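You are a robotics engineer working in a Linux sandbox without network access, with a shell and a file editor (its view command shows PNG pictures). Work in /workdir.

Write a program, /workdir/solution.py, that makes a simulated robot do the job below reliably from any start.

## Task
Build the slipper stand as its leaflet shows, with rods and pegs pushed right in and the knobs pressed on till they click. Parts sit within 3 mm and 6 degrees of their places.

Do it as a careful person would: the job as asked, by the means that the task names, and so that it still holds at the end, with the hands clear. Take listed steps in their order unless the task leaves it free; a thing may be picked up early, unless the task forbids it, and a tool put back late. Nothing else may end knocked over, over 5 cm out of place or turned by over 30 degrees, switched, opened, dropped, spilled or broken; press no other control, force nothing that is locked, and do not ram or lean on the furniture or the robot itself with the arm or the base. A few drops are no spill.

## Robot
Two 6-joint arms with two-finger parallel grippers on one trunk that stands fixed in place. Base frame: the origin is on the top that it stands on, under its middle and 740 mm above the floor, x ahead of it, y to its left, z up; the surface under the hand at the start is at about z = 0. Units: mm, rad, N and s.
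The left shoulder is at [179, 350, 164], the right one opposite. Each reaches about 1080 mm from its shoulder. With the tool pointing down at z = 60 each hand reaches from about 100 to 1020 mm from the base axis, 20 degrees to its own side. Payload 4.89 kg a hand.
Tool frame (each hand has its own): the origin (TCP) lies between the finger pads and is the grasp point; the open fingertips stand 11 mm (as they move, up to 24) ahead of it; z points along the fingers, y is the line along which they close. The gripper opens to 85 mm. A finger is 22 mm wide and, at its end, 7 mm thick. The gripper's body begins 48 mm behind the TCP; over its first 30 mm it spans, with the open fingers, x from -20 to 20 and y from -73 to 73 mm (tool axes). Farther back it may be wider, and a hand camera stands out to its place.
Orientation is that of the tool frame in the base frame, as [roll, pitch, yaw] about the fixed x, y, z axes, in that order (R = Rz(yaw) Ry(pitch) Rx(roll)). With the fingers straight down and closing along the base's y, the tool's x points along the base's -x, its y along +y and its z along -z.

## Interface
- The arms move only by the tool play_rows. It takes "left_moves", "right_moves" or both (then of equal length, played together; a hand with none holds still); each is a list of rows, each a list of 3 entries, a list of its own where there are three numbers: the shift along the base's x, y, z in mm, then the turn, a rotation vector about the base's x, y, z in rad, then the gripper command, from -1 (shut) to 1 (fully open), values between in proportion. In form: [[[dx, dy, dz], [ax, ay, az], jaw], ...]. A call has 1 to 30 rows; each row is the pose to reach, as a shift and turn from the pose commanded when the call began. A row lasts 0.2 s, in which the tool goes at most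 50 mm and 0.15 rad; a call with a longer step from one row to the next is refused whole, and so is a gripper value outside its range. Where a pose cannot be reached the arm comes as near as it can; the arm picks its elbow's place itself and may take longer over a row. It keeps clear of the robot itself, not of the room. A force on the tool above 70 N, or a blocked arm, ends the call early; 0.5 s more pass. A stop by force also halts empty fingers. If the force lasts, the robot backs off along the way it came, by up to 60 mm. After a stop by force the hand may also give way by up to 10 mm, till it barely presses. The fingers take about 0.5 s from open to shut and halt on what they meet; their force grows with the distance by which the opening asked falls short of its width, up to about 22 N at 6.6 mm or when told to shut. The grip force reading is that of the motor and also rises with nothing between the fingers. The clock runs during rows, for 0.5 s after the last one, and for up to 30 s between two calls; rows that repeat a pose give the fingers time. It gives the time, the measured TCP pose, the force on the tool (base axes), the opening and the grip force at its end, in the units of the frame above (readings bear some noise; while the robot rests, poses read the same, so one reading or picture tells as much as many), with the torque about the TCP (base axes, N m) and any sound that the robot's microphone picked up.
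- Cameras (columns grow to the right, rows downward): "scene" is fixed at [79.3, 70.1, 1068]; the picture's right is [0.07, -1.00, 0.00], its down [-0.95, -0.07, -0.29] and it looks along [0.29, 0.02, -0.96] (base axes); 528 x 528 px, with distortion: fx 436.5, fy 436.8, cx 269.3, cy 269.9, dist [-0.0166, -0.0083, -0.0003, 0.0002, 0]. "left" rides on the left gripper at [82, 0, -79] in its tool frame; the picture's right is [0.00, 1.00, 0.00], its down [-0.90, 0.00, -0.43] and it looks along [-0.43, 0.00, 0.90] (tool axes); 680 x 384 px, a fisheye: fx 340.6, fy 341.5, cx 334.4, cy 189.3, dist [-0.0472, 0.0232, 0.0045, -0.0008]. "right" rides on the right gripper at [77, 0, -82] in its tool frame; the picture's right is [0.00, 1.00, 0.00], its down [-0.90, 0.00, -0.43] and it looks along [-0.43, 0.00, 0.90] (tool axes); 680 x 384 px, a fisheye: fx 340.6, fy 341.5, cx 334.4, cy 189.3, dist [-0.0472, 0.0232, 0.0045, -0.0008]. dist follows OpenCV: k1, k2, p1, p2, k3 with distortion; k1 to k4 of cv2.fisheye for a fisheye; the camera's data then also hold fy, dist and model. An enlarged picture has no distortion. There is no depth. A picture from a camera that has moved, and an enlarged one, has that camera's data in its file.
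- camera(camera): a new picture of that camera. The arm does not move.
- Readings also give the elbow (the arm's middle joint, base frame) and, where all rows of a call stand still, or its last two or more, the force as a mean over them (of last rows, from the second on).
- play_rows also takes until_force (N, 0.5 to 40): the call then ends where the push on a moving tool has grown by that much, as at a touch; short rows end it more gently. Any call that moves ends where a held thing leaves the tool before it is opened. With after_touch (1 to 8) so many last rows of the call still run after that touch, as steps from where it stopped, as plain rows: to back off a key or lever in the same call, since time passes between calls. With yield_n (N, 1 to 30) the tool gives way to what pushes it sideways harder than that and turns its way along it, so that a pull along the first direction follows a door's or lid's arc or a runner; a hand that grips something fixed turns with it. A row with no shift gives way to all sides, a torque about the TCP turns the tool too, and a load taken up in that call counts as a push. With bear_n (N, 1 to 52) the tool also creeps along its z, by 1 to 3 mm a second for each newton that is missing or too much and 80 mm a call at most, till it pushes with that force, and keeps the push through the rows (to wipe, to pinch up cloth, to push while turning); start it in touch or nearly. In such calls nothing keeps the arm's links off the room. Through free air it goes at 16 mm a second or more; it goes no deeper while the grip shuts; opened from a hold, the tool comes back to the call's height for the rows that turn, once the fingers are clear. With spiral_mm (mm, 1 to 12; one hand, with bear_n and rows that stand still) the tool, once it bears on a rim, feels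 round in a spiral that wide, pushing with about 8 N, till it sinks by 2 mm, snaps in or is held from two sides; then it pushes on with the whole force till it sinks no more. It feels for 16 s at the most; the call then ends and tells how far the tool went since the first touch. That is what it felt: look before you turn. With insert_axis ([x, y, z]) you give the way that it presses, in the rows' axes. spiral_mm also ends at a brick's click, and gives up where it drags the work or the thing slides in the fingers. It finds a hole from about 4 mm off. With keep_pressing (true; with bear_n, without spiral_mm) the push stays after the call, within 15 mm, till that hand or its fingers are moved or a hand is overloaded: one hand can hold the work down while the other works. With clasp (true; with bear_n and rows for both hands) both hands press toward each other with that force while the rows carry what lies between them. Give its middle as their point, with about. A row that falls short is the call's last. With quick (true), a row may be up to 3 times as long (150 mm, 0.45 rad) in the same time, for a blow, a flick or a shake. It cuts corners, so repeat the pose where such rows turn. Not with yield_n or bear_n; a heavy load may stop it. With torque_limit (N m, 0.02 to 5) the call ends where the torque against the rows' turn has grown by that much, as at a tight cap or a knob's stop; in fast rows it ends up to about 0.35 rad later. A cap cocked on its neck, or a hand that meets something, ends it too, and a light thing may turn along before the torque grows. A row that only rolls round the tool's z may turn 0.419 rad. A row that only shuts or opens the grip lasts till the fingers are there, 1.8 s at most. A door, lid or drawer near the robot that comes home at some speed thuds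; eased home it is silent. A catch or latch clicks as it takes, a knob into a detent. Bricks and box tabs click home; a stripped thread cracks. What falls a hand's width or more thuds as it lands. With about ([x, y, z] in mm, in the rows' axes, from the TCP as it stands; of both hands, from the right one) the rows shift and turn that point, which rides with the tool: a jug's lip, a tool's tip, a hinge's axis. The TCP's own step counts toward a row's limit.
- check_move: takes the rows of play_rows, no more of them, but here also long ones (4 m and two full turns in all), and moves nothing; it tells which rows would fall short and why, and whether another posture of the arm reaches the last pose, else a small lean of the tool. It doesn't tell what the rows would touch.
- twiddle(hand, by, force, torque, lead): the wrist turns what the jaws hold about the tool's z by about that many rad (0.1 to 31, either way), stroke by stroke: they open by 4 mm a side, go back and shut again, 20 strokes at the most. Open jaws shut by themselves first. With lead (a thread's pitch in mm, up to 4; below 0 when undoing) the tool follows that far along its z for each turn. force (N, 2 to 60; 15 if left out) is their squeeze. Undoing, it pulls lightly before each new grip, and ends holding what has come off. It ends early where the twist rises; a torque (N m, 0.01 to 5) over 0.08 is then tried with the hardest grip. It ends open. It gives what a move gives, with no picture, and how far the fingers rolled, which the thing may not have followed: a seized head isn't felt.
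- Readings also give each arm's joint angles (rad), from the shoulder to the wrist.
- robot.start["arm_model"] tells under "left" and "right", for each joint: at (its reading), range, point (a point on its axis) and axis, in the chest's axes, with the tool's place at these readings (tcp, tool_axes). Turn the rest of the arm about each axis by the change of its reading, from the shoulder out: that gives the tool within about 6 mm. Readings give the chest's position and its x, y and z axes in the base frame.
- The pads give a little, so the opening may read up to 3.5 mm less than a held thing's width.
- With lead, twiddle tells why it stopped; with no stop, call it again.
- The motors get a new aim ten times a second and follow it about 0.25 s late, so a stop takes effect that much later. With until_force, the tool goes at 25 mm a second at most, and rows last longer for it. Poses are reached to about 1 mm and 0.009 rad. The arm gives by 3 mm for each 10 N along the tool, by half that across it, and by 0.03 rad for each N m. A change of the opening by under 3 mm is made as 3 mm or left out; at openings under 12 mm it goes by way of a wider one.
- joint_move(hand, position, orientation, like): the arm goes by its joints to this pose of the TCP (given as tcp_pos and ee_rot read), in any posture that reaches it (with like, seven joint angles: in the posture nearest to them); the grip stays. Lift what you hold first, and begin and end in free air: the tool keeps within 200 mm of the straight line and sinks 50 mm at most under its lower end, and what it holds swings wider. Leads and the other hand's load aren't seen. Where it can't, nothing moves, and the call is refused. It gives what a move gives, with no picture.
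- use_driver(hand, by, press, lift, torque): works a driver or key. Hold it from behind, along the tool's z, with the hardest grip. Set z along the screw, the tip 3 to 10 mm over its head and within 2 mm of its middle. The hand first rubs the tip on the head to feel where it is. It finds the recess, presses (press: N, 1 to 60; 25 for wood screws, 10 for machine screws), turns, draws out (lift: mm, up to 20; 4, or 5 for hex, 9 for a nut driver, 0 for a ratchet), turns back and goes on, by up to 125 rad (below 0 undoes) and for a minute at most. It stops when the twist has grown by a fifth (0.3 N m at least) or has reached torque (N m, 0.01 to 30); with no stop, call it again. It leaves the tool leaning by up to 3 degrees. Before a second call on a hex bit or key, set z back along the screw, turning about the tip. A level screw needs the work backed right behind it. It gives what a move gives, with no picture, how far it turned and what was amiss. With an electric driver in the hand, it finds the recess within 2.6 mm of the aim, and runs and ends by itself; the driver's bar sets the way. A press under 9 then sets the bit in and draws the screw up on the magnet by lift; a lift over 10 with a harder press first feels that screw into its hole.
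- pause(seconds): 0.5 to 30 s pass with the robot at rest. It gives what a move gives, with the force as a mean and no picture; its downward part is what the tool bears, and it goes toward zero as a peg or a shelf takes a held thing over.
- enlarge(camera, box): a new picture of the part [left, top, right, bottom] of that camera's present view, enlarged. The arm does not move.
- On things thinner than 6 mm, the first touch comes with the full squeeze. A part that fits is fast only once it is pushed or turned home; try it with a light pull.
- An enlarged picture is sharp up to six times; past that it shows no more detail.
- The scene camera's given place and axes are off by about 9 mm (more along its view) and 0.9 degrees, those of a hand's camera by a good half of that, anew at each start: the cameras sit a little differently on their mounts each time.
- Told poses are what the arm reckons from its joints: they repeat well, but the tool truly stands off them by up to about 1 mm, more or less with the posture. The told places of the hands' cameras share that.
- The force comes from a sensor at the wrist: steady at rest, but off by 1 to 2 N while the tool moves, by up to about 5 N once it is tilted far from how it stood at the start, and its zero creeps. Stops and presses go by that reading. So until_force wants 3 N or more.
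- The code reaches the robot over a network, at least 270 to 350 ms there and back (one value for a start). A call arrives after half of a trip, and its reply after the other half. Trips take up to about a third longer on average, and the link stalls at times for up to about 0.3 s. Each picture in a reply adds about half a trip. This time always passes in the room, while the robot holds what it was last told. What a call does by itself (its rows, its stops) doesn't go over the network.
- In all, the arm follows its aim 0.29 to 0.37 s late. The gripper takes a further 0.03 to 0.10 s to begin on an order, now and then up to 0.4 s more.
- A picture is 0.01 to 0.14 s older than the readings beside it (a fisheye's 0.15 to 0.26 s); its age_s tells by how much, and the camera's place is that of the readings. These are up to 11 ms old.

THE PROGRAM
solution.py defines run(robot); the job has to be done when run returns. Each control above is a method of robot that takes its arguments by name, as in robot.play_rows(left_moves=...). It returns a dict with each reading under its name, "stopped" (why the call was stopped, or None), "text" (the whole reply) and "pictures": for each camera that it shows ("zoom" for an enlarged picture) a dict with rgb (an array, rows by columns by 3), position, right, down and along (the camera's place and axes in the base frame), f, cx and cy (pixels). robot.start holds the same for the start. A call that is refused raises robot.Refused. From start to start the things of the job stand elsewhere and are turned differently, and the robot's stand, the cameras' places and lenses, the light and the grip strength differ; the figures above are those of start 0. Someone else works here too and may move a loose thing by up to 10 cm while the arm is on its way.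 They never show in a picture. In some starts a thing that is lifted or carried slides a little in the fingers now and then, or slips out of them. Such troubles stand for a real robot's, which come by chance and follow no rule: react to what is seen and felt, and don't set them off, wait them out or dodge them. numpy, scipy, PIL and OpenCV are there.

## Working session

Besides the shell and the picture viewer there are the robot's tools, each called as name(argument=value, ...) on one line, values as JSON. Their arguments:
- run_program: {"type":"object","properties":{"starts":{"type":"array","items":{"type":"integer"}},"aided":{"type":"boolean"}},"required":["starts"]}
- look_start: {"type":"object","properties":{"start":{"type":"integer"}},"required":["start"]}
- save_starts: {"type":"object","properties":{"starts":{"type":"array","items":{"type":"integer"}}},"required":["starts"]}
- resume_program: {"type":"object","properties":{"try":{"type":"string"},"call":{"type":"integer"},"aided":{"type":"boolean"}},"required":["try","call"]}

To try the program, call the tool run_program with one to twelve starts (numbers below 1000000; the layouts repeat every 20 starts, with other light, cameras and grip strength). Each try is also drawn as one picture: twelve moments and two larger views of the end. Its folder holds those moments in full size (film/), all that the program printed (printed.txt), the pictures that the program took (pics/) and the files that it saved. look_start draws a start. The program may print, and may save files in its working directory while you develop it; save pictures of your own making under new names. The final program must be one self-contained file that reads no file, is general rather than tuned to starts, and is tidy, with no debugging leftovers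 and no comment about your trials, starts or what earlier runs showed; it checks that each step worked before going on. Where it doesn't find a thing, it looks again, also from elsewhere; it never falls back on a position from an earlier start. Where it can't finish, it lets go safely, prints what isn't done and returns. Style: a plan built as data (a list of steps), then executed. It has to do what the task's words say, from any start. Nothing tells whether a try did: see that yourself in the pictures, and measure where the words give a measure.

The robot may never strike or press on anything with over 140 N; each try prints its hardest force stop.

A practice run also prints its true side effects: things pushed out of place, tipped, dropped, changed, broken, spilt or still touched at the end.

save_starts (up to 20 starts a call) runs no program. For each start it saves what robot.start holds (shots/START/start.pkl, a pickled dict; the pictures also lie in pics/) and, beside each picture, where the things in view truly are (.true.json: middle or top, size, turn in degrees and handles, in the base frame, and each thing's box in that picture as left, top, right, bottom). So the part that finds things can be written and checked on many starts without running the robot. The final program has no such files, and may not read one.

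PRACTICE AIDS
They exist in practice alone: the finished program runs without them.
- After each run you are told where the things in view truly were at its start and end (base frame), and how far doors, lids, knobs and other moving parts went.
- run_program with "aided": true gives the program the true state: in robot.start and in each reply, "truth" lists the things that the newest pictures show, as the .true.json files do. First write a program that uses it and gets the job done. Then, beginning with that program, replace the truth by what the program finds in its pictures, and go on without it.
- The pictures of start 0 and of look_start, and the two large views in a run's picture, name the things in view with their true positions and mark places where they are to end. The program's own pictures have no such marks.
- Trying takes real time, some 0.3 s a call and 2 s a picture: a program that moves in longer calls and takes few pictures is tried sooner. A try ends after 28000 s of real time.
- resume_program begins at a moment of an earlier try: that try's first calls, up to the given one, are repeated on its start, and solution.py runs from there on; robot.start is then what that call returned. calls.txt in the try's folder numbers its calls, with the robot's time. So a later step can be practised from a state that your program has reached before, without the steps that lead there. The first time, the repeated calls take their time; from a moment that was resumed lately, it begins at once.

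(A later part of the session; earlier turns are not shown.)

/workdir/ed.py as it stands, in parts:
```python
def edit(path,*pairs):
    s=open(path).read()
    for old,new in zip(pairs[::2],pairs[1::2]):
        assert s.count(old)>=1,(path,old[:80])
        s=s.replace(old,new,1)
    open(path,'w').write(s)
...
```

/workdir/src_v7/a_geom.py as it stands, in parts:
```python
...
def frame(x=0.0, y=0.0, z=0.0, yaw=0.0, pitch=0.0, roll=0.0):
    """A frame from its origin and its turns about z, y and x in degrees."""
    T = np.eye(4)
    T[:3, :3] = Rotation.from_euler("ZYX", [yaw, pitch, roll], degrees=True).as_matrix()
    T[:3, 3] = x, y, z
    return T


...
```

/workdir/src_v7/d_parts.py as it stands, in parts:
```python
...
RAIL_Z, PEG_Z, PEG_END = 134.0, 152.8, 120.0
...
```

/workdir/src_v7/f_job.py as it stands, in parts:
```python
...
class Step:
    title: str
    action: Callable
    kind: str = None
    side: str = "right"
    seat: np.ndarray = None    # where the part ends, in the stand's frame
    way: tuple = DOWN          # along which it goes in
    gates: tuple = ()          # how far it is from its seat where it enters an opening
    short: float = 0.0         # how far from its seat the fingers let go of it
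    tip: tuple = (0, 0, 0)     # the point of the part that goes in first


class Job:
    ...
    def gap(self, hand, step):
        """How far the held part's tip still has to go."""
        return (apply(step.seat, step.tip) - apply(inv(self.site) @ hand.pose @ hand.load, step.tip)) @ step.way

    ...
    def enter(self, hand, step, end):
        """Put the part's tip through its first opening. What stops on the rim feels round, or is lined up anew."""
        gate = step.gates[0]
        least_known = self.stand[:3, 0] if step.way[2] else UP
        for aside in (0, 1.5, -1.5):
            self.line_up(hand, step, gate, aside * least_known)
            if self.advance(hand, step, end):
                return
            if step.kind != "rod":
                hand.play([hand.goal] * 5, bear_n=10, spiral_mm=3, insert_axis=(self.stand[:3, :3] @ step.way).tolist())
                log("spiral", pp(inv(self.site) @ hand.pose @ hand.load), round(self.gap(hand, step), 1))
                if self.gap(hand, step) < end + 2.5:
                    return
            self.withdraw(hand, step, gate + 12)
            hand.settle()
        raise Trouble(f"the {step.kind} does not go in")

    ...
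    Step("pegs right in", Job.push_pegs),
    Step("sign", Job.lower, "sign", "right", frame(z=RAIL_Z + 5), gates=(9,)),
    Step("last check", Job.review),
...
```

```bash
cd /workdir && cat src/e_hand.py; cat v.py
```

```text
# ---------------------------------------------------------------- the hands

FINGERS_DOWN = np.diag([-1.0, 1.0, -1.0, 1.0])
CAMERA_AT = np.array([77.0, 0.0, -81.0])
CAMERA_PITCH = 25.5
FULL_OPEN = 85.0
WRIST_RANGE = 175.0


class Trouble(Exception):
    """Something did not go as planned."""


class Moved(Trouble):
    """The stand is no longer where it was."""


def tool(x=0.0, y=0.0, z=0.0, yaw=0.0, tilt=0.0, roll=0.0):
    """A tool frame with the fingers down and the camera looking toward `yaw`."""
    return frame(x, y, z, yaw, tilt, roll) @ FINGERS_DOWN


def tool_yaw(T):
    return heading(frame(yaw=-90) @ T[:, [1, 0, 2, 3]])


def fingertip(width):
    """How far the fingertips stand ahead of the TCP at this opening."""
    return 57.15 * np.sqrt(1 - (width / 114.3 - 0.087) ** 2) - 33.3


def gripper_shape(width):
    shape, tip = Shape().solid((-40, -75, -200), (22, 75, -46)), fingertip(width)
    for side in (-1, 1):
        inner, outer = sorted([side * (width / 2 - 0.5), side * (width / 2 + 15)])
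        shape.solid((-12, inner, -48), (12, outer, tip + 1.5))
        inner, outer = sorted([side * max(width / 2 - 8, 4), side * 75])
        shape.solid((-20, inner, -48), (20, outer, tip - 36))
    return shape


HULL = np.array([point for x, y, z in (((-20, 20), (-73, -25, 25, 73), (-48, -78)),
                                       ((-40, 40), (-45, 0, 45), (-90, -150)),
                                       ((60, 100), (-25, 25), (-55, -100))) for point in itertools.product(x, y, z)])


class Hand:
    """One arm. Its frames are in the world: what the arm tells, with its calibrated errors removed."""

    def __init__(self, robot, side):
        self.robot, self.side = robot, side
        self.sign = 1 if side == "left" else -1
        self.axis = np.array(robot.start["arm_model"][side]["point"][0][:2])
        self.mount_error, self.shift_error, self.lean_error = np.eye(4), np.zeros(3), np.zeros(3)
        self.snapped = False
        self.read(robot.start)
        self.aim, self.aim_known, self.opening = self.told, True, FULL_OPEN
        self.lens = View(robot.start["pictures"][side])
        self.mount = inv(self.told) @ self.lens.pose
        self.load = self.hold = self.taken_at = None
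        self.idle = self.force

    def read(self, reply):
        def own(name):
            return np.array(reply[f"{self.side}_{name}"], float)
        self.told = frame(*own("tcp_pos"), *np.degrees(own("ee_rot")[::-1]))
        self.force, self.torque = own("contact_force"), own("ft_torque")
        self.width, self.joints = float(own("gripper_width")), own("joint angles")
        self.snapped |= any("snap" in line for line in reply.get("text", "").splitlines() if "heard" in line)

    def to_world(self, told):
        T = shifted(told, self.shift_error)
        T[:3, :3] = Rotation.from_rotvec(self.lean_error).as_matrix() @ T[:3, :3]
        return T

    def to_told(self, world):
        T = shifted(world, -self.shift_error)
        T[:3, :3] = Rotation.from_rotvec(-self.lean_error).as_matrix() @ T[:3, :3]
        return T

    @property
    def pose(self):
        return self.to_world(self.told)

    @property
    def goal(self):
        return self.to_world(self.aim)

    @property
    def holds(self):
        """Whether the fingers are as far apart as the part that they took is wide."""
        return abs(self.width - self.hold.width) < 3

    def wrist_turn(self, pose):
        """Where the last joint stands at this pose, in degrees, counted the way that yaw is."""
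        x, y = pose[:2, 3] - 142 * pose[:2, 2] - self.axis
        pan = np.arctan2(y, x) + self.sign * np.arcsin(min(1.0, 133 / np.hypot(x, y)))
        return wrap(tool_yaw(pose) - np.degrees(pan))

    def turns_through(self, poses, margin):
        """Whether the wrist follows these frames, one after the other, by small turns and well within its range."""
        turns = np.array([self.wrist_turn(T) for T in poses])
        return abs(np.diff(turns)).max() < 90 and abs(turns).max() < WRIST_RANGE - margin

    def line(self, start, end, step=45.0):
        """Frames along a straight move that turns the way in which the wrist has room."""
        turn = wrap(tool_yaw(end) - tool_yaw(start))
        if abs(self.wrist_turn(end)) < WRIST_RANGE:
            turn += 360 * round((self.wrist_turn(end) - self.wrist_turn(start) - turn) / 360)
        rest = Rotation.from_matrix((inv(start) @ frame(yaw=-turn) @ end)[:3, :3]).as_rotvec()
        shift = end[:3, 3] - start[:3, 3]
        count = int(max(1, np.ceil(norm(shift) / step), np.ceil((abs(np.radians(turn)) + norm(rest)) / 0.14)))
        path = []
        for k in np.arange(1, count + 1) / count:
            T = frame(yaw=k * turn) @ start @ twist(np.r_[0, 0, 0, k * rest])
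            T[:3, 3] = start[:3, 3] + k * shift
            path.append(T)
        return path

    def rows(self, path):
        """The frames as rows. Past half a turn the rotation vectors run on, so the wrist keeps its direction."""
        jaw = float(np.clip(2 * self.opening / FULL_OPEN - 1, -1, 1))
        rows, turn = [], np.zeros(3)
        for T in map(self.to_told, path):
            least = Rotation.from_matrix(T[:3, :3] @ self.aim[:3, :3].T).as_rotvec()
            turn = min(least, least - 2 * np.pi * unit(least), key=lambda v: norm(v - turn))
            rows.append([(T[:3, 3] - self.aim[:3, 3]).tolist(), turn.tolist(), jaw])
        return rows

    def play(self, path, **options):
        """Run along the frames. Returns why the hand stopped short, or None."""
        for first in range(0, len(path), 20):
            part, start = path[first:first + 20], self.aim
            reply = self.robot.play_rows(**{f"{self.side}_moves": self.rows(part)}, **options)
            self.read(reply)
            self.aim = self.to_told(part[-1])
            short = reply["stopped"] or ("out of reach" if "out of reach" in reply["text"] else None)
            self.aim_known &= not short and "bear_n" not in options
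            if short and "until_force" in options:
                way = unit(self.aim[:3, 3] - start[:3, 3])
                self.aim = shifted(self.aim, way * (way @ (self.told[:3, 3] - self.aim[:3, 3])))
            elif short or "bear_n" in options:
                self.aim = self.told
            if short:
                return short
        return None

    def settle(self):
        """After a stop the commanded pose is in doubt. A move by the joints, on the spot, sets it anew."""
        if not self.aim_known or norm((self.told - self.aim)[:3, 3]) > 2:
            log("settle", self.aim_known, (self.told - self.aim)[:3, 3])
            self.aim, self.aim_known = self.told, True
            self.read(self.robot.joint_move(
                hand=self.side, position=self.aim[:3, 3].tolist(), like=self.joints.tolist(),
                orientation=Rotation.from_matrix(self.aim[:3, :3]).as_euler("xyz").tolist()))

    def move(self, *goals, step=45.0, **options):
        """Go by straight lines on which nothing is expected to be in the way."""
        path = [self.goal]
        for goal in goals:
            path += self.line(path[-1], goal, step)
        short = self.play(path[1:], **options)
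        if short:
            raise Trouble(f"the {self.side} hand was stopped: {short}")

    def feel(self, shift, force, step=3.0):
        """Move by `shift` until the push has grown by `force`. Returns whether it met something."""
        return bool(self.play(self.line(self.goal, shifted(self.goal, shift), step), until_force=force))

    def turn_to(self, goal, point, axis):
        """Take up a frame exactly. The arm ignores small turns, so it first rolls a little about an axis."""
        about = frame(*apply(goal, point))
        self.move(about @ twist(np.r_[0, 0, 0, 0.026 * axis]) @ inv(about) @ goal, goal)

    def placing(self, pose, rolls):
        """The tool's frame that has the held part at this pose; a part that rolls, with the fingers upright."""
        down = inv(self.load)[:3, 2]
        return pose @ frame(roll=-np.degrees(np.arctan2(down[1], -down[2])) * rolls) @ inv(self.load)

    def nearer(self, goal, by):
        """A frame moved toward the arm's own axis."""
        return shifted(goal, np.r_[by * unit(self.axis - goal[:2, 3]), 0])

    def home_in(self, goal, point):
        """Without turning, bring a point of the tool's frame to where the goal would have it."""
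        return self.feel(apply(goal, point) - apply(self.pose, point), 5, 5)

    def set_opening(self, opening):
        self.opening = opening
        self.play([self.goal] * 3)

    def rest(self, seconds=0.5):
        self.read(self.robot.pause(seconds=seconds))

    def reaches(self, *goals):
        path = [self.goal]
        for goal in goals:
            path += self.line(path[-1], goal, 400)[::-4][::-1]
        return "every row is in reach" in self.robot.check_move(**{f"{self.side}_moves": self.rows(path[1:])})["text"]

    def camera_at(self, told):
        return self.to_world(told) @ self.mount @ self.mount_error

    def snap(self, points):
        """An enlarged picture of the part of the camera's view that holds these points."""
        self.lens.pose = self.camera_at(self.told)
        uv, size = self.lens.project(points), np.array(self.lens.rgb.shape[1::-1])
        low, high = (uv.min(0) - 8).clip(0, size - 40), (uv.max(0) + 8).clip(40, size)
        box = [int(v) for v in np.r_[low, np.maximum(high, low + 40)]]
        view = View(self.robot.enlarge(camera=self.side, box=box)["pictures"]["zoom"])
        self.told = view.tcp = view.pose @ inv(self.mount)
        view.pose = self.camera_at(self.told)
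        view.blockers.append((gripper_shape(self.width), self.pose))
        return view


def vantage(target, distance, yaw, tilt=0.0, above=10.0):
    """The tool frame from which the camera sees a point `above` degrees above its axis."""
    T = tool(yaw=yaw, tilt=tilt)
    angle = np.radians(CAMERA_PITCH - above)
    sight = CAMERA_AT + distance * np.array([-np.sin(angle), 0, np.cos(angle)])
    return shifted(T, np.array(target, float) - T[:3, :3] @ sight)


exec(open('/workdir/dev.py').read())
def load_fit(run,n):
    d=pickle.load(open(sorted(glob.glob(f'/workdir/runs/{run}/fit{int(n):03d}.pkl'))[0],'rb'))
    vs=[]
    for x in d['views']:
        v=View.__new__(View); v.rgb=cv2.imdecode(x['jpg'],1); v.pose=x['pose']; v.f=x['f']; v.centre=x['centre']; v.fisheye=None
        v.blockers=[]
        for sol,T in x['blockers']:
            s=Shape(); s.solids=sol; v.blockers.append((s,T))
        v.tones=cv2.GaussianBlur(v.rgb.astype(np.float32),(0,0),1.0)+25; vs.append(v)
    d['views']=vs; return d
def bright(im,g=0.6): return (255*(im/255.)**g).astype(np.uint8)
if __name__=='__main__':
    ims=[]
    for a in sys.argv[3:]:
        raw=a.endswith('r'); a=a.rstrip('r'); n,_,k=a.partition('.')
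        d=load_fit(sys.argv[1],n); v=d['views'][int(k or -1)]
        im=bright(np.ascontiguousarray(v.rgb[:,:,::-1]),0.7)
        if not raw: im=overlay(v,globals()[d['name']] if d['name'] in globals() else BASE,d['pose'],im)
        cv2.putText(im,a,(5,25),0,0.8,(0,255,0),2); ims.append(im)
    size=int(sys.argv[2]); sheet(ims,min(len(ims),1400//size),size=size)
```

```bash
cd /workdir && cat ed.py && python - <<'E'
from ed import *
edit(J,
'''    tip: tuple = (0, 0, 0)     # the point of the part that goes in first
''','''    tip: tuple = (0, 0, 0)     # the point of the part that goes in first
    slack: float = 2.5         # how far short it may seem when it sinks no more; much for what is seen edge on
''',
'''                if self.gap(hand, step) < end + 2.5:
''','''                if self.gap(hand, step) < end + step.slack:
''',
'''frame(z=RAIL_Z + 5), gates=(9,)),''','''frame(z=RAIL_Z + 5), gates=(9,), slack=5.5),''')
E
./mk.sh 0 14 3; grep -n slack src/f_job.py; cat x2.py
```

```text
def edit(path,*pairs):
    s=open(path).read()
    for old,new in zip(pairs[::2],pairs[1::2]):
        assert s.count(old)>=1,(path,old[:80])
        s=s.replace(old,new,1)
    open(path,'w').write(s)
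def between(path,a,b,new):
    s=open(path).read(); i=s.index(a); j=s.index(b,i); open(path,'w').write(s[:i]+new+s[j:])
J='/workdir/src/f_job.py'; H='/workdir/src/e_hand.py'; P='/workdir/src/d_parts.py'; C='/workdir/src/c_fit.py'
75:    slack: float = 2.5         # how far short it may seem when it sinks no more; much for what is seen edge on
631:                if self.gap(hand, step) < end + step.slack:
925:    Step("sign", Job.lower, "sign", "right", frame(z=RAIL_Z + 5), gates=(9,), slack=5.5),
def run(robot):
    import traceback
    job=Job(Spy(robot)) if not RESUME else load_state(Spy(robot),RESUME)
    try:
        for i,step in enumerate(PLAN):
            if i<FIRST or i>LAST: continue
            if not job.perform(step): OUT.append('GAVE UP'); break
            save_state(job,str(i))
    except Exception: print(traceback.format_exc()[-900:]); OUT.append('CRASH')
    print(' '*2600); print(OUT)
```

run_program(starts=[210,211,212,213,215,216,218,219,224,226,234,237])

```text
start 210: the program ran to its end; ended at 950 s after 537 calls; force stops 0; side effects: none; picture: runs/056_start210/film.png
truly, at the start (base frame, mm): slipper stand base middle [364.0, 156.0, 12.0], turned -84.0 degrees; heel plate middle [409.0, 391.0, 20.0], turned -90.0 degrees; cross rail middle [389.0, -179.0, 20.0], turned -90.0 degrees; slipper sign middle [458.0, -119.0, 22.0], turned -90.0 degrees; side board middle [404.0, 563.0, 86.0], turned -90.0 degrees; brass rod middle [278.0, -181.0, 22.0], turned 0.0 degrees; locking peg middle [284.0, 371.0, 22.0], turned -179.0 degrees; side board middle [404.0, 503.0, 86.0], turned -90.0 degrees; brass rod middle [323.0, -181.0, 22.0], turned 0.0 degrees; locking peg middle [459.0, -259.0, 22.0], turned -172.0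 degrees; rod knob middle [285.0, 534.0, 22.0], turned 0.0 degrees; rod knob middle [285.0, 464.0, 22.0], turned 1.0 degrees; board tray middle [369.0, 451.0, 11.0], turned -90.0 degrees; rod tray middle [370.0, -179.0, 10.0], turned -90.0 degrees; slipper stand leaflet middle [592.0, 137.0, 133.0], turned -90.0 degrees
truly, at the end (base frame, mm): slipper stand base middle [378.0, 135.0, 12.0], turned -88.0 degrees; heel plate middle [378.0, 135.0, 33.0], turned -88.0 degrees; cross rail middle [379.0, 135.0, 141.0], turned -88.0 degrees; slipper sign middle [380.0, 135.0, 155.0], turned -88.0 degrees; side board middle [376.0, 216.0, 88.0], turned -88.0 degrees; brass rod middle [433.0, 135.0, 115.0], turned 2.0 degrees; locking peg middle [376.0, 225.0, 152.0], turned -178.0 degrees; side board middle [381.0, 54.0, 88.0], turned -87.0 degrees; brass rod middle [325.0, 130.0, 115.0], turned 2.0 degrees; locking peg middle [382.0, 45.0, 152.0], turned -176.0 degrees; rod knob middle [321.0, 233.0, 115.0], turned 2.0 degrees; rod knob middle [429.0, 237.0, 115.0], turned -178.0 degrees; board tray middle [369.0, 451.0, 11.0], turned -90.0 degrees; rod tray middle [371.0, -179.0, 10.0], turned -90.0 degrees; slipper stand leaflet middle [592.0, 137.0, 133.0], turned -90.0 degrees
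                                                                                                                                                                                                                                                                                                                                                                                                                                                                                                                                                                                                                                                                                                                                                                                                                                                                                                                                                                                                                                                                                                                                                                                                                                                                                                                                                                                                                                                                                                                                                                                                                                                                                                                                                                                                                                                                                                                                                                                                                                                                                                                                                                                                                                                                                                                                                                                                                                                                                                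                                                                                                
[]

start 211: the program ran to its end; ended at 961 s after 547 calls; force stops 0; side effects: none; picture: runs/056_start211/film.png
truly, at the start (base frame, mm): slipper stand base middle [233.0, 54.0, 12.0], turned -134.0 degrees; heel plate middle [423.0, 324.0, 20.0], turned -90.0 degrees; cross rail middle [398.0, -246.0, 20.0], turned -90.0 degrees; slipper sign middle [469.0, -187.0, 22.0], turned -90.0 degrees; side board middle [419.0, 496.0, 86.0], turned -90.0 degrees; brass rod middle [288.0, -248.0, 22.0], turned 0.0 degrees; locking peg middle [298.0, 304.0, 22.0], turned -180.0 degrees; side board middle [419.0, 436.0, 86.0], turned -90.0 degrees; brass rod middle [333.0, -248.0, 22.0], turned 0.0 degrees; locking peg middle [468.0, -327.0, 22.0], turned -172.0 degrees; rod knob middle [300.0, 467.0, 22.0], turned 0.0 degrees; rod knob middle [300.0, 397.0, 22.0], turned 0.0 degrees; slipper stand leaflet middle [604.0, 68.0, 133.0], turned -90.0 degrees; rod tray middle [380.0, -246.0, 10.0], turned -90.0 degrees; board tray middle [383.0, 384.0, 11.0], turned -90.0 degrees
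truly, at the end (base frame, mm): slipper stand base middle [395.0, 63.0, 12.0], turned -89.0 degrees; heel plate middle [395.0, 64.0, 33.0], turned -89.0 degrees; cross rail middle [394.0, 63.0, 141.0], turned -89.0 degrees; slipper sign middle [394.0, 63.0, 155.0], turned -89.0 degrees; side board middle [393.0, 144.0, 88.0], turned -89.0 degrees; brass rod middle [449.0, 62.0, 115.0], turned 1.0 degrees; locking peg middle [393.0, 153.0, 152.0], turned -179.0 degrees; side board middle [396.0, -17.0, 88.0], turned -89.0 degrees; brass rod middle [341.0, 60.0, 115.0], turned 1.0 degrees; locking peg middle [397.0, -27.0, 152.0], turned 1.0 degrees; rod knob middle [340.0, 163.0, 115.0], turned -179.0 degrees; rod knob middle [446.0, 165.0, 115.0], turned -179.0 degrees; board tray middle [384.0, 384.0, 11.0], turned -90.0 degrees; rod tray middle [380.0, -246.0, 10.0], turned -90.0 degrees
                                                                                                                                                                                                                                                                                                                                                                                                                                                                                                                                                                                                                                                                                                                                                                                                                                                                                                                                                                                                                                                                                                                                                                                                                                                                                                                                                                                                                                                                                                                                                     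                                                                                                                                                                                                                                                                                                                                                                                                                                                                                                                                                                                                                                                                                                                                                                                                                                                                                                                                                                                                                                           
[]

start 212: the program ran to its end; ended at 992 s after 555 calls; force stops 0; side effects: none; picture: runs/056_start212/film.png
truly, at the start (base frame, mm): slipper stand base middle [242.0, -7.0, 12.0], turned -43.0 degrees; heel plate middle [409.0, 260.0, 20.0], turned -86.0 degrees; cross rail middle [427.0, -310.0, 20.0], turned -86.0 degrees; slipper sign middle [493.0, -246.0, 22.0], turned -86.0 degrees; side board middle [392.0, 431.0, 86.0], turned -86.0 degrees; brass rod middle [317.0, -321.0, 22.0], turned 4.0 degrees; locking peg middle [286.0, 231.0, 22.0], turned -175.0 degrees; side board middle [396.0, 371.0, 86.0], turned -86.0 degrees; brass rod middle [362.0, -317.0, 22.0], turned 4.0 degrees; locking peg middle [503.0, -385.0, 22.0], turned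 -168.0 degrees; rod knob middle [276.0, 393.0, 22.0], turned 4.0 degrees; rod knob middle [280.0, 323.0, 22.0], turned 4.0 degrees; slipper stand leaflet middle [609.0, 18.0, 133.0], turned -86.0 degrees; rod tray middle [409.0, -312.0, 10.0], turned -86.0 degrees
truly, at the end (base frame, mm): slipper stand base middle [399.0, 5.0, 12.0], turned -89.0 degrees; heel plate middle [399.0, 5.0, 33.0], turned -89.0 degrees; cross rail middle [400.0, 5.0, 141.0], turned -89.0 degrees; slipper sign middle [400.0, 6.0, 155.0], turned -89.0 degrees; side board middle [397.0, 86.0, 88.0], turned -89.0 degrees; brass rod middle [345.0, 1.0, 115.0], turned 1.0 degrees; locking peg middle [398.0, 95.0, 152.0], turned -179.0 degrees; side board middle [401.0, -76.0, 88.0], turned -89.0 degrees; brass rod middle [453.0, 3.0, 115.0], turned 1.0 degrees; locking peg middle [401.0, -85.0, 152.0], turned 0.0 degrees; rod knob middle [343.0, 103.0, 115.0], turned -179.0 degrees; rod knob middle [450.0, 106.0, 115.0], turned -179.0 degrees; board tray middle [365.0, 317.0, 11.0], turned -86.0 degrees; rod tray middle [409.0, -312.0, 10.0], turned -86.0 degrees
                                                                                                                                                                                                                                                                                                                                                                                                                                                                                                                                                                                                                                                                                                                                                                                                                                                                                                                                                                                                                                                                                                                                                                                                                                                                                   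                                                                                                                                                                                                                                                                                                                                                                                                                                                                                                                                                                                                                                                                                                                                                                                                                                                                                                                                                                                                                                                                                                                                                                                                                                                                                                             
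[]

start 213: the program ran to its end; ended at 960 s after 563 calls; force stops 0; side effects: none; picture: runs/056_start213/film.png
truly, at the start (base frame, mm): slipper stand base middle [296.0, 48.0, 12.0], turned -94.0 degrees; heel plate middle [365.0, 274.0, 20.0], turned -90.0 degrees; cross rail middle [344.0, -296.0, 20.0], turned -90.0 degrees; slipper sign middle [414.0, -236.0, 22.0], turned -90.0 degrees; side board middle [360.0, 446.0, 86.0], turned -90.0 degrees; brass rod middle [234.0, -299.0, 22.0], turned 0.0 degrees; locking peg middle [240.0, 254.0, 22.0], turned -179.0 degrees; side board middle [360.0, 386.0, 86.0], turned -90.0 degrees; brass rod middle [279.0, -299.0, 22.0], turned 0.0 degrees; locking peg middle [415.0, -376.0, 22.0], turned -172.0 degrees; rod knob middle [241.0, 416.0, 22.0], turned 0.0 degrees; rod knob middle [241.0, 346.0, 22.0], turned 1.0 degrees; slipper stand leaflet middle [548.0, 19.0, 133.0], turned -90.0 degrees; rod tray middle [326.0, -296.0, 10.0], turned -90.0 degrees; board tray middle [325.0, 334.0, 11.0], turned -90.0 degrees; blue plug middle [521.0, -698.0, 8.0], turned -90.0 degrees
truly, at the end (base frame, mm): slipper stand base middle [335.0, 17.0, 12.0], turned -89.0 degrees; heel plate middle [335.0, 16.0, 33.0], turned -89.0 degrees; cross rail middle [336.0, 16.0, 141.0], turned -89.0 degrees; slipper sign middle [336.0, 16.0, 155.0], turned -89.0 degrees; side board middle [334.0, 98.0, 88.0], turned -89.0 degrees; brass rod middle [389.0, 15.0, 115.0], turned -179.0 degrees; locking peg middle [334.0, 107.0, 152.0], turned 2.0 degrees; side board middle [336.0, -64.0, 88.0], turned -89.0 degrees; brass rod middle [281.0, 13.0, 115.0], turned 1.0 degrees; locking peg middle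 [337.0, -74.0, 152.0], turned -179.0 degrees; rod knob middle [280.0, 116.0, 115.0], turned -179.0 degrees; rod knob middle [387.0, 118.0, 115.0], turned -179.0 degrees; board tray middle [325.0, 334.0, 11.0], turned -90.0 degrees; rod tray middle [326.0, -296.0, 10.0], turned -90.0 degrees; slipper stand leaflet middle [548.0, 19.0, 133.0], turned -90.0 degrees
                                                                                                                                                                                                                                                                                                                                                                                                                                                                                                                                                                                                                                                                                                                                                                                                                                                                                                                                                                                                                                                                                                                                                                                                                                                                                                                                                                                                                                                                                                                                                                                                                                                                                                                                                                                                                                                                                                                                                                                                                                                                                                                  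                                                                                                                                                                                                                                                                                                                                                                                                                                                                              
[]

start 215: the program ran to its end; ended at 969 s after 563 calls; force stops 0; side effects: none; picture: runs/056_start215/film.png
truly, at the start (base frame, mm): slipper stand base middle [257.0, 113.0, 12.0], turned -99.0 degrees; heel plate middle [392.0, 375.0, 20.0], turned -92.0 degrees; cross rail middle [353.0, -195.0, 20.0], turned -92.0 degrees; slipper sign middle [425.0, -137.0, 22.0], turned -92.0 degrees; side board middle [392.0, 547.0, 86.0], turned -92.0 degrees; brass rod middle [243.0, -194.0, 22.0], turned -2.0 degrees; locking peg middle [266.0, 358.0, 22.0], turned 179.0 degrees; side board middle [390.0, 487.0, 86.0], turned -92.0 degrees; brass rod middle [288.0, -195.0, 22.0], turned -2.0 degrees; locking peg middle [421.0, -277.0, 22.0], turned -173.0 degrees; rod knob middle [272.0, 521.0, 22.0], turned -1.0 degrees; rod knob middle [270.0, 451.0, 22.0], turned -1.0 degrees; board tray middle [353.0, 436.0, 11.0], turned -92.0 degrees; rod tray middle [335.0, -194.0, 10.0], turned -92.0 degrees; slipper stand leaflet middle [566.0, 114.0, 133.0], turned -92.0 degrees
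truly, at the end (base frame, mm): slipper stand base middle [354.0, 119.0, 12.0], turned -92.0 degrees; heel plate middle [354.0, 118.0, 33.0], turned -92.0 degrees; cross rail middle [355.0, 118.0, 141.0], turned -92.0 degrees; slipper sign middle [354.0, 118.0, 155.0], turned -92.0 degrees; side board middle [357.0, 199.0, 88.0], turned -92.0 degrees; brass rod middle [409.0, 114.0, 115.0], turned -2.0 degrees; locking peg middle [358.0, 208.0, 152.0], turned -2.0 degrees; side board middle [351.0, 37.0, 88.0], turned -92.0 degrees; brass rod middle [301.0, 118.0, 115.0], turned -2.0 degrees; locking peg middle [352.0, 28.0, 152.0], turned -2.0 degrees; rod knob middle [304.0, 220.0, 115.0], turned 178.0 degrees; rod knob middle [412.0, 217.0, 115.0], turned 178.0 degrees; board tray middle [354.0, 436.0, 11.0], turned -92.0 degrees; rod tray middle [335.0, -194.0, 10.0], turned -92.0 degrees; slipper stand leaflet middle [566.0, 114.0, 133.0], turned -92.0 degrees
                                                                                                                                                                                                                                                                                                                                                                                                                                                                                                                                                                                                                                                                                                                                                                                                                                                                                                                                                                                                                                                                                                                                                                                                                                                                                                                                                                                                                                                                        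                                                                                                                                                                                                                                                                                                                                                                                                                                                                                                                                                                                                                                                                                                                                                                                                                                                                                                                                                                                                                                                        
['3:left hand was stopped: stopped in row 4 (left hand): held th']

start 216: the program ran to its end; ended at 784 s after 433 calls; force stops 0; side effects: none; picture: runs/056_start216/film.png
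truly, at the start (base frame, mm): slipper stand base middle [221.0, 122.0, 12.0], turned 84.0 degrees; heel plate middle [361.0, 371.0, 20.0], turned -88.0 degrees; cross rail middle [363.0, -199.0, 20.0], turned -88.0 degrees; slipper sign middle [431.0, -136.0, 22.0], turned -88.0 degrees; side board middle [349.0, 543.0, 86.0], turned -88.0 degrees; brass rod middle [253.0, -206.0, 22.0], turned 2.0 degrees; side board middle [352.0, 483.0, 86.0], turned -88.0 degrees; brass rod middle [298.0, -204.0, 22.0], turned 2.0 degrees; locking peg middle [436.0, -276.0, 22.0], turned -169.0 degrees; rod knob middle [231.0, 509.0, 22.0], turned 3.0 degrees; rod knob middle [234.0, 439.0, 22.0], turned 3.0 degrees; rod tray middle [345.0, -200.0, 10.0], turned -88.0 degrees; board tray middle [319.0, 430.0, 11.0], turned -88.0 degrees; slipper stand leaflet middle [554.0, 124.0, 133.0], turned -88.0 degrees
truly, at the end (base frame, mm): slipper stand base middle [341.0, 120.0, 12.0], turned -87.0 degrees; heel plate middle [339.0, 141.0, 37.0], turned -87.0 degrees; cross rail middle [363.0, -199.0, 20.0], turned -88.0 degrees; slipper sign middle [431.0, -136.0, 22.0], turned -88.0 degrees; side board middle [364.0, 401.0, 20.0], turned 92.0 degrees; brass rod middle [253.0, -206.0, 22.0], turned 2.0 degrees; locking peg middle [238.0, 346.0, 22.0], turned -178.0 degrees; side board middle [345.0, 39.0, 88.0], turned -87.0 degrees; brass rod middle [298.0, -204.0, 22.0], turned 2.0 degrees; locking peg middle [436.0, -276.0, 22.0], turned -169.0 degrees; rod knob middle [231.0, 509.0, 22.0], turned 3.0 degrees; rod knob middle [234.0, 439.0, 22.0], turned 3.0 degrees; board tray middle [319.0, 430.0, 11.0], turned -88.0 degrees; rod tray middle [345.0, -200.0, 10.0],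 turned -88.0 degrees; slipper stand leaflet middle [554.0, 124.0, 133.0], turned -88.0 degrees
                                                                                                                                                                                                                                                                                                                                                                                                                                                                                                                                                                                                                                                                                                                                                                                                                                                                                                                                                                                                                                                                                                                                                                                                                                                                                                                                                                                                                                                                                                                                                                                                                                                                                                                                                                                                                                                                                                                                                                                                                                                                                                                                                                                                                    
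['3:left hand was stopped: stopped in row 5 (left hand): held th', '3:left hand was stopped: out of reach', '3:left hand was stopped: out of reach', '3:it found no way there; nothing moved', '3:left hand was stopped: out of reach', '3:left hand was stopped: out of reach', '3:it found no way there; nothing moved', '3:left hand was stopped: out of reach', 'GAVE UP']

start 218: the program ran to its end; ended at 1001 s after 544 calls; force stops 0; side effects: none; picture: runs/056_start218/film.png
truly, at the start (base frame, mm): slipper stand base middle [305.0, 118.0, 12.0], turned -118.0 degrees; heel plate middle [438.0, 373.0, 20.0], turned -89.0 degrees; cross rail middle [432.0, -155.0, 20.0], turned -85.0 degrees; slipper sign middle [496.0, -136.0, 22.0], turned -89.0 degrees; side board middle [429.0, 545.0, 86.0], turned -89.0 degrees; brass rod middle [317.0, -202.0, 22.0], turned 1.0 degrees; locking peg middle [313.0, 351.0, 22.0], turned -178.0 degrees; side board middle [430.0, 485.0, 86.0], turned -89.0 degrees; brass rod middle [362.0, -201.0, 22.0], turned 1.0 degrees; locking peg middle [499.0, -276.0, 22.0], turned -171.0 degrees; rod knob middle [311.0, 513.0, 22.0], turned 1.0 degrees; rod knob middle [312.0, 443.0, 22.0], turned 2.0 degrees; board tray middle [396.0, 432.0, 11.0], turned -89.0 degrees; rod tray middle [409.0, -198.0, 10.0], turned -89.0 degrees
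truly, at the end (base frame, mm): slipper stand base middle [415.0, 119.0, 12.0], turned -89.0 degrees; heel plate middle [414.0, 119.0, 33.0], turned -89.0 degrees; cross rail middle [416.0, 118.0, 141.0], turned -89.0 degrees; slipper sign middle [417.0, 119.0, 155.0], turned -89.0 degrees; side board middle [414.0, 199.0, 88.0], turned -89.0 degrees; brass rod middle [362.0, 115.0, 115.0], turned 1.0 degrees; locking peg middle [415.0, 209.0, 152.0], turned -179.0 degrees; side board middle [417.0, 37.0, 88.0], turned -89.0 degrees; brass rod middle [469.0, 117.0, 115.0], turned 1.0 degrees; locking peg middle [418.0, 28.0, 152.0], turned -178.0 degrees; rod knob middle [360.0, 217.0, 115.0], turned 1.0 degrees; rod knob middle [467.0, 219.0, 115.0], turned 1.0 degrees; board tray middle [396.0, 432.0, 11.0], turned -89.0 degrees; rod tray middle [409.0, -198.0, 10.0], turned -89.0 degrees
                                                                                                                                                                                                                                                                                                                                                                                                                                                                                                                                                                                                                                                                                                                                                                                                                                                                                                                                                                                                                                                                                                                                                                                                                                                                                                                                                                                                                                                                                                                                                    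                                                                                                                                                                                                                                                                                                                                                                                                                                                                                                                                                                                                                                                                                                                                                                                                                                                                                                                                                                                                                                            
[]

start 219: the program ran to its end; ended at 1050 s after 604 calls; force stops 0; side effects: none; picture: runs/056_start219/film.png
truly, at the start (base frame, mm): slipper stand base middle [278.0, 151.0, 12.0], turned 149.0 degrees; heel plate middle [370.0, 377.0, 20.0], turned -91.0 degrees; cross rail middle [334.0, -192.0, 20.0], turned -91.0 degrees; slipper sign middle [405.0, -134.0, 22.0], turned -91.0 degrees; side board middle [369.0, 549.0, 86.0], turned -91.0 degrees; brass rod middle [223.0, -192.0, 22.0], turned -1.0 degrees; locking peg middle [244.0, 360.0, 22.0], turned 179.0 degrees; side board middle [367.0, 489.0, 86.0], turned -91.0 degrees; brass rod middle [268.0, -193.0, 22.0], turned -1.0 degrees; locking peg middle [402.0, -274.0, 22.0],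 turned -173.0 degrees; rod knob middle [249.0, 523.0, 22.0], turned -1.0 degrees; rod knob middle [247.0, 453.0, 22.0], turned -1.0 degrees; slipper stand leaflet middle [545.0, 118.0, 133.0], turned -91.0 degrees; rod tray middle [316.0, -192.0, 10.0], turned -91.0 degrees; board tray middle [331.0, 438.0, 11.0], turned -91.0 degrees
truly, at the end (base frame, mm): slipper stand base middle [333.0, 124.0, 12.0], turned -90.0 degrees; heel plate middle [333.0, 124.0, 33.0], turned -90.0 degrees; cross rail middle [334.0, 124.0, 141.0], turned -90.0 degrees; slipper sign middle [335.0, 123.0, 155.0], turned -90.0 degrees; side board middle [333.0, 205.0, 88.0], turned -90.0 degrees; brass rod middle [387.0, 121.0, 115.0], turned -180.0 degrees; locking peg middle [333.0, 214.0, 152.0], turned 0.0 degrees; side board middle [334.0, 43.0, 88.0], turned -90.0 degrees; brass rod middle [279.0, 122.0, 115.0], turned 0.0 degrees; locking peg middle [334.0, 34.0, 152.0], turned -180.0 degrees; rod knob middle [279.0, 224.0, 115.0], turned -180.0 degrees; rod knob middle [387.0, 224.0, 115.0], turned -180.0 degrees; board tray middle [331.0, 439.0, 11.0], turned -92.0 degrees; rod tray middle [316.0, -192.0, 10.0], turned -91.0 degrees; slipper stand leaflet middle [545.0, 118.0, 133.0], turned -91.0 degrees
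                                                                                                                                                                                                                                                                                                                                                                                                                                                                                                                                                                                                                                                                                                                                                                                                                                                                                                                                                                                                                                                                                                                                                                                                                                                                                                                                                                                                                                                                                                                                                                                                                                                                                                                                                                                                                                                                                                                                                                                                                                                                                                                                                                                                                                                                                                                                                                                                                                                                                                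                                                         
['10:fingers did not close on peg alone']

start 224: the program ran to its end; ended at 883 s after 541 calls; force stops 0; side effects: none; picture: runs/056_start224/film.png
truly, at the start (base frame, mm): slipper stand base middle [307.0, -22.0, 12.0], turned -56.0 degrees; heel plate middle [433.0, 231.0, 20.0], turned -91.0 degrees; cross rail middle [399.0, -338.0, 20.0], turned -91.0 degrees; slipper sign middle [470.0, -280.0, 22.0], turned -91.0 degrees; side board middle [432.0, 403.0, 86.0], turned -91.0 degrees; brass rod middle [289.0, -338.0, 22.0], turned -1.0 degrees; locking peg middle [308.0, 214.0, 22.0], turned 179.0 degrees; side board middle [430.0, 343.0, 86.0], turned -91.0 degrees; brass rod middle [334.0, -339.0, 22.0], turned -1.0 degrees; locking peg middle [468.0, -420.0, 22.0], turned -173.0 degrees; rod knob middle [312.0, 376.0, 22.0], turned -1.0 degrees; rod knob middle [311.0, 306.0, 22.0], turned -1.0 degrees; slipper stand leaflet middle [610.0, -28.0, 133.0], turned -91.0 degrees; blue plug middle [571.0, -747.0, 8.0], turned -90.0 degrees; rod tray middle [381.0, -338.0, 10.0], turned -91.0 degrees; board tray middle [394.0, 292.0, 11.0], turned -91.0 degrees
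truly, at the end (base frame, mm): slipper stand base middle [403.0, -23.0, 12.0], turned -93.0 degrees; heel plate middle [403.0, -24.0, 33.0], turned -93.0 degrees; cross rail middle [403.0, -24.0, 141.0], turned -93.0 degrees; slipper sign middle [403.0, -23.0, 155.0], turned -93.0 degrees; side board middle [408.0, 58.0, 88.0], turned -93.0 degrees; brass rod middle [457.0, -29.0, 115.0], turned -4.0 degrees; locking peg middle [409.0, 66.0, 152.0], turned 177.0 degrees; side board middle [398.0, -104.0, 88.0], turned -93.0 degrees; brass rod middle [349.0, -22.0, 115.0], turned -3.0 degrees; locking peg middle [398.0, -114.0, 152.0], turned 177.0 degrees; rod knob middle [355.0, 80.0, 115.0], turned -3.0 degrees; rod knob middle [463.0, 74.0, 115.0], turned -4.0 degrees; board tray middle [394.0, 292.0, 11.0], turned -91.0 degrees; rod tray middle [381.0, -338.0, 10.0], turned -91.0 degrees
                                                                                                                                                                                                                                                                                                                                                                                                                                                                                                                                                                                                                                                                                                                                                                                                                                                                                                                                                                                                                                                                                                                                                                                                                                                                                                                                                                                                                                                                                                                                                  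                                                                                                                                                                                                                                                                                                                                                                                                                                                                                                                                                                                                                                                                                                                                                                                                                                                                                                                                                                                                                                              
[]

start 226: the program ran to its end; ended at 970 s after 566 calls; force stops 0; side effects: none; picture: runs/056_start226/film.png
truly, at the start (base frame, mm): slipper stand base middle [220.0, 102.0, 12.0], turned 12.0 degrees; heel plate middle [402.0, 344.0, 20.0], turned -92.0 degrees; cross rail middle [355.0, -225.0, 20.0], turned -92.0 degrees; slipper sign middle [427.0, -168.0, 22.0], turned -92.0 degrees; side board middle [404.0, 516.0, 86.0], turned -93.0 degrees; brass rod middle [244.0, -222.0, 22.0], turned -2.0 degrees; locking peg middle [276.0, 329.0, 22.0], turned 178.0 degrees; side board middle [401.0, 456.0, 86.0], turned -92.0 degrees; brass rod middle [289.0, -224.0, 22.0], turned -2.0 degrees; locking peg middle [421.0, -307.0, 22.0],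 turned -174.0 degrees; rod knob middle [284.0, 492.0, 22.0], turned -2.0 degrees; rod knob middle [281.0, 422.0, 22.0], turned -2.0 degrees; slipper stand leaflet middle [572.0, 81.0, 133.0], turned -92.0 degrees; rod tray middle [337.0, -224.0, 10.0], turned -92.0 degrees; board tray middle [364.0, 406.0, 11.0], turned -93.0 degrees
truly, at the end (base frame, mm): slipper stand base middle [361.0, 87.0, 12.0], turned -93.0 degrees; heel plate middle [361.0, 88.0, 33.0], turned -92.0 degrees; cross rail middle [361.0, 87.0, 141.0], turned -93.0 degrees; slipper sign middle [361.0, 86.0, 155.0], turned -92.0 degrees; side board middle [364.0, 168.0, 88.0], turned -93.0 degrees; brass rod middle [414.0, 82.0, 115.0], turned -2.0 degrees; locking peg middle [364.0, 177.0, 152.0], turned -3.0 degrees; side board middle [357.0, 7.0, 88.0], turned -93.0 degrees; brass rod middle [306.0, 87.0, 115.0], turned -3.0 degrees; locking peg middle [356.0, -3.0, 152.0], turned 177.0 degrees; rod knob middle [311.0, 189.0, 115.0], turned 177.0 degrees; rod knob middle [418.0, 185.0, 115.0], turned 178.0 degrees; board tray middle [364.0, 406.0, 11.0], turned -93.0 degrees; rod tray middle [337.0, -224.0, 10.0], turned -92.0 degrees; slipper stand leaflet middle [572.0, 81.0, 133.0], turned -92.0 degrees
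                                                                                                                                                                                                                                                                                                                                                                                                                                                                                                                                                                                                                                                                                                                                                                                                                                                                                                                                                                                                                                                                                                                                                                                                                                                                                                                                                                                                                                                                                                                                                                                                                                                                                                                                                                                                                                                                                                                                                                                                                                                                                                                                                                                                                                                                                                                                                                                                                                                                                                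                                                                                                
[]

start 234: the program ran to its end; ended at 1105 s after 651 calls; force stops 0; side effects: none; picture: runs/056_start234/film.png
truly, at the start (base frame, mm): slipper stand base middle [186.0, -14.0, 12.0], turned -102.0 degrees; heel plate middle [313.0, 254.0, 20.0], turned -90.0 degrees; cross rail middle [319.0, -295.0, 19.0], turned 90.0 degrees; slipper sign middle [361.0, -256.0, 22.0], turned -90.0 degrees; side board middle [307.0, 427.0, 86.0], turned -90.0 degrees; brass rod middle [180.0, -318.0, 22.0], turned 0.0 degrees; locking peg middle [188.0, 234.0, 22.0], turned -179.0 degrees; side board middle [307.0, 366.0, 86.0], turned -90.0 degrees; brass rod middle [225.0, -318.0, 22.0], turned 0.0 degrees; locking peg middle [361.0, -396.0, 22.0], turned -172.0 degrees; rod knob middle [188.0, 397.0, 22.0], turned 0.0 degrees; rod knob middle [188.0, 327.0, 22.0], turned 0.0 degrees; slipper stand leaflet middle [495.0, 0.0, 133.0], turned -90.0 degrees; rod tray middle [273.0, -316.0, 10.0], turned -90.0 degrees; board tray middle [272.0, 315.0, 11.0], turned -90.0 degrees
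truly, at the end (base frame, mm): slipper stand base middle [289.0, 0.0, 12.0], turned -79.0 degrees; heel plate middle [289.0, 0.0, 33.0], turned -80.0 degrees; cross rail middle [290.0, 0.0, 141.0], turned 101.0 degrees; slipper sign middle [290.0, -1.0, 155.0], turned -79.0 degrees; side board middle [273.0, 80.0, 88.0], turned -79.0 degrees; brass rod middle [342.0, 8.0, 115.0], turned 11.0 degrees; locking peg middle [272.0, 88.0, 152.0], turned 11.0 degrees; side board middle [305.0, -79.0, 88.0], turned -79.0 degrees; brass rod middle [237.0, -13.0, 115.0], turned -169.0 degrees; locking peg middle [307.0, -89.0, 152.0], turned -169.0 degrees; rod knob middle [216.0, 88.0, 115.0], turned -169.0 degrees; rod knob middle [322.0, 109.0, 115.0], turned -169.0 degrees; board tray middle [272.0, 315.0, 11.0], turned -90.0 degrees; rod tray middle [273.0, -316.0, 10.0], turned -90.0 degrees; slipper stand leaflet middle [495.0, 0.0, 133.0], turned -90.0 degrees
                                                                                                                                                                                                                                                                                                                                                                                                                                                                                                                                                                                                                                                                                                                                                                                                                                                                                                                                                                                                                                                                                                                                                                                                                                                                                                                                                                                                                                                                              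                                                                                                                                                                                                                                                                                                                                                                                                                                                                                                                                                                                                                                                                                                                                                                                                                                                                                                                                                                                                                                                                                                                  
[]

start 237: the program ran to its end; ended at 1013 s after 566 calls; force stops 0; side effects: none; picture: runs/056_start237/film.png
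truly, at the start (base frame, mm): slipper stand base middle [272.0, -2.0, 12.0], turned 12.0 degrees; heel plate middle [409.0, 257.0, 20.0], turned -86.0 degrees; cross rail middle [427.0, -313.0, 20.0], turned -86.0 degrees; slipper sign middle [493.0, -248.0, 22.0], turned -86.0 degrees; side board middle [391.0, 428.0, 86.0], turned -86.0 degrees; brass rod middle [317.0, -323.0, 22.0], turned 4.0 degrees; locking peg middle [285.0, 228.0, 22.0], turned -175.0 degrees; side board middle [396.0, 369.0, 86.0], turned -86.0 degrees; brass rod middle [362.0, -320.0, 22.0], turned 4.0 degrees; locking peg middle [503.0, -388.0, 22.0], turned -168.0 degrees; rod knob middle [275.0, 391.0, 22.0], turned 4.0 degrees; rod knob middle [280.0, 321.0, 22.0], turned 4.0 degrees; slipper stand leaflet middle [608.0, 16.0, 133.0], turned -86.0 degrees; rod tray middle [409.0, -314.0, 10.0], turned -86.0 degrees; blue plug middle [571.0, -747.0, 8.0], turned -90.0 degrees
truly, at the end (base frame, mm): slipper stand base middle [397.0, 7.0, 12.0], turned -90.0 degrees; heel plate middle [397.0, 7.0, 33.0], turned -90.0 degrees; cross rail middle [396.0, 7.0, 141.0], turned -90.0 degrees; slipper sign middle [396.0, 6.0, 155.0], turned -90.0 degrees; side board middle [397.0, 88.0, 88.0], turned -90.0 degrees; brass rod middle [342.0, 5.0, 115.0], turned 0.0 degrees; locking peg middle [397.0, 97.0, 152.0], turned 179.0 degrees; side board middle [396.0, -74.0, 88.0], turned -90.0 degrees; brass rod middle [450.0, 5.0, 115.0], turned 0.0 degrees; locking peg middle [396.0, -83.0, 152.0], turned 180.0 degrees; rod knob middle [342.0, 108.0, 115.0], turned 180.0 degrees; rod knob middle [450.0, 108.0, 115.0], turned 180.0 degrees; board tray middle [364.0, 314.0, 11.0], turned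 -86.0 degrees; rod tray middle [409.0, -314.0, 10.0], turned -86.0 degrees
                                                                                                                                                                                                                                                                                                                                                                                                                                                                                                                                                                                                                                                                                                                                                                                                                                                                                                                                                                                                                                                                                                                                                                                                                                                                                                                                                                                                                                                                                                                                                                                                                                                                                                                                                                                                                                                                                                                                                                                                                                                                                                                                                                                                                                                                                                                                                                                                                    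                                                                                                                                                                            
[]
```

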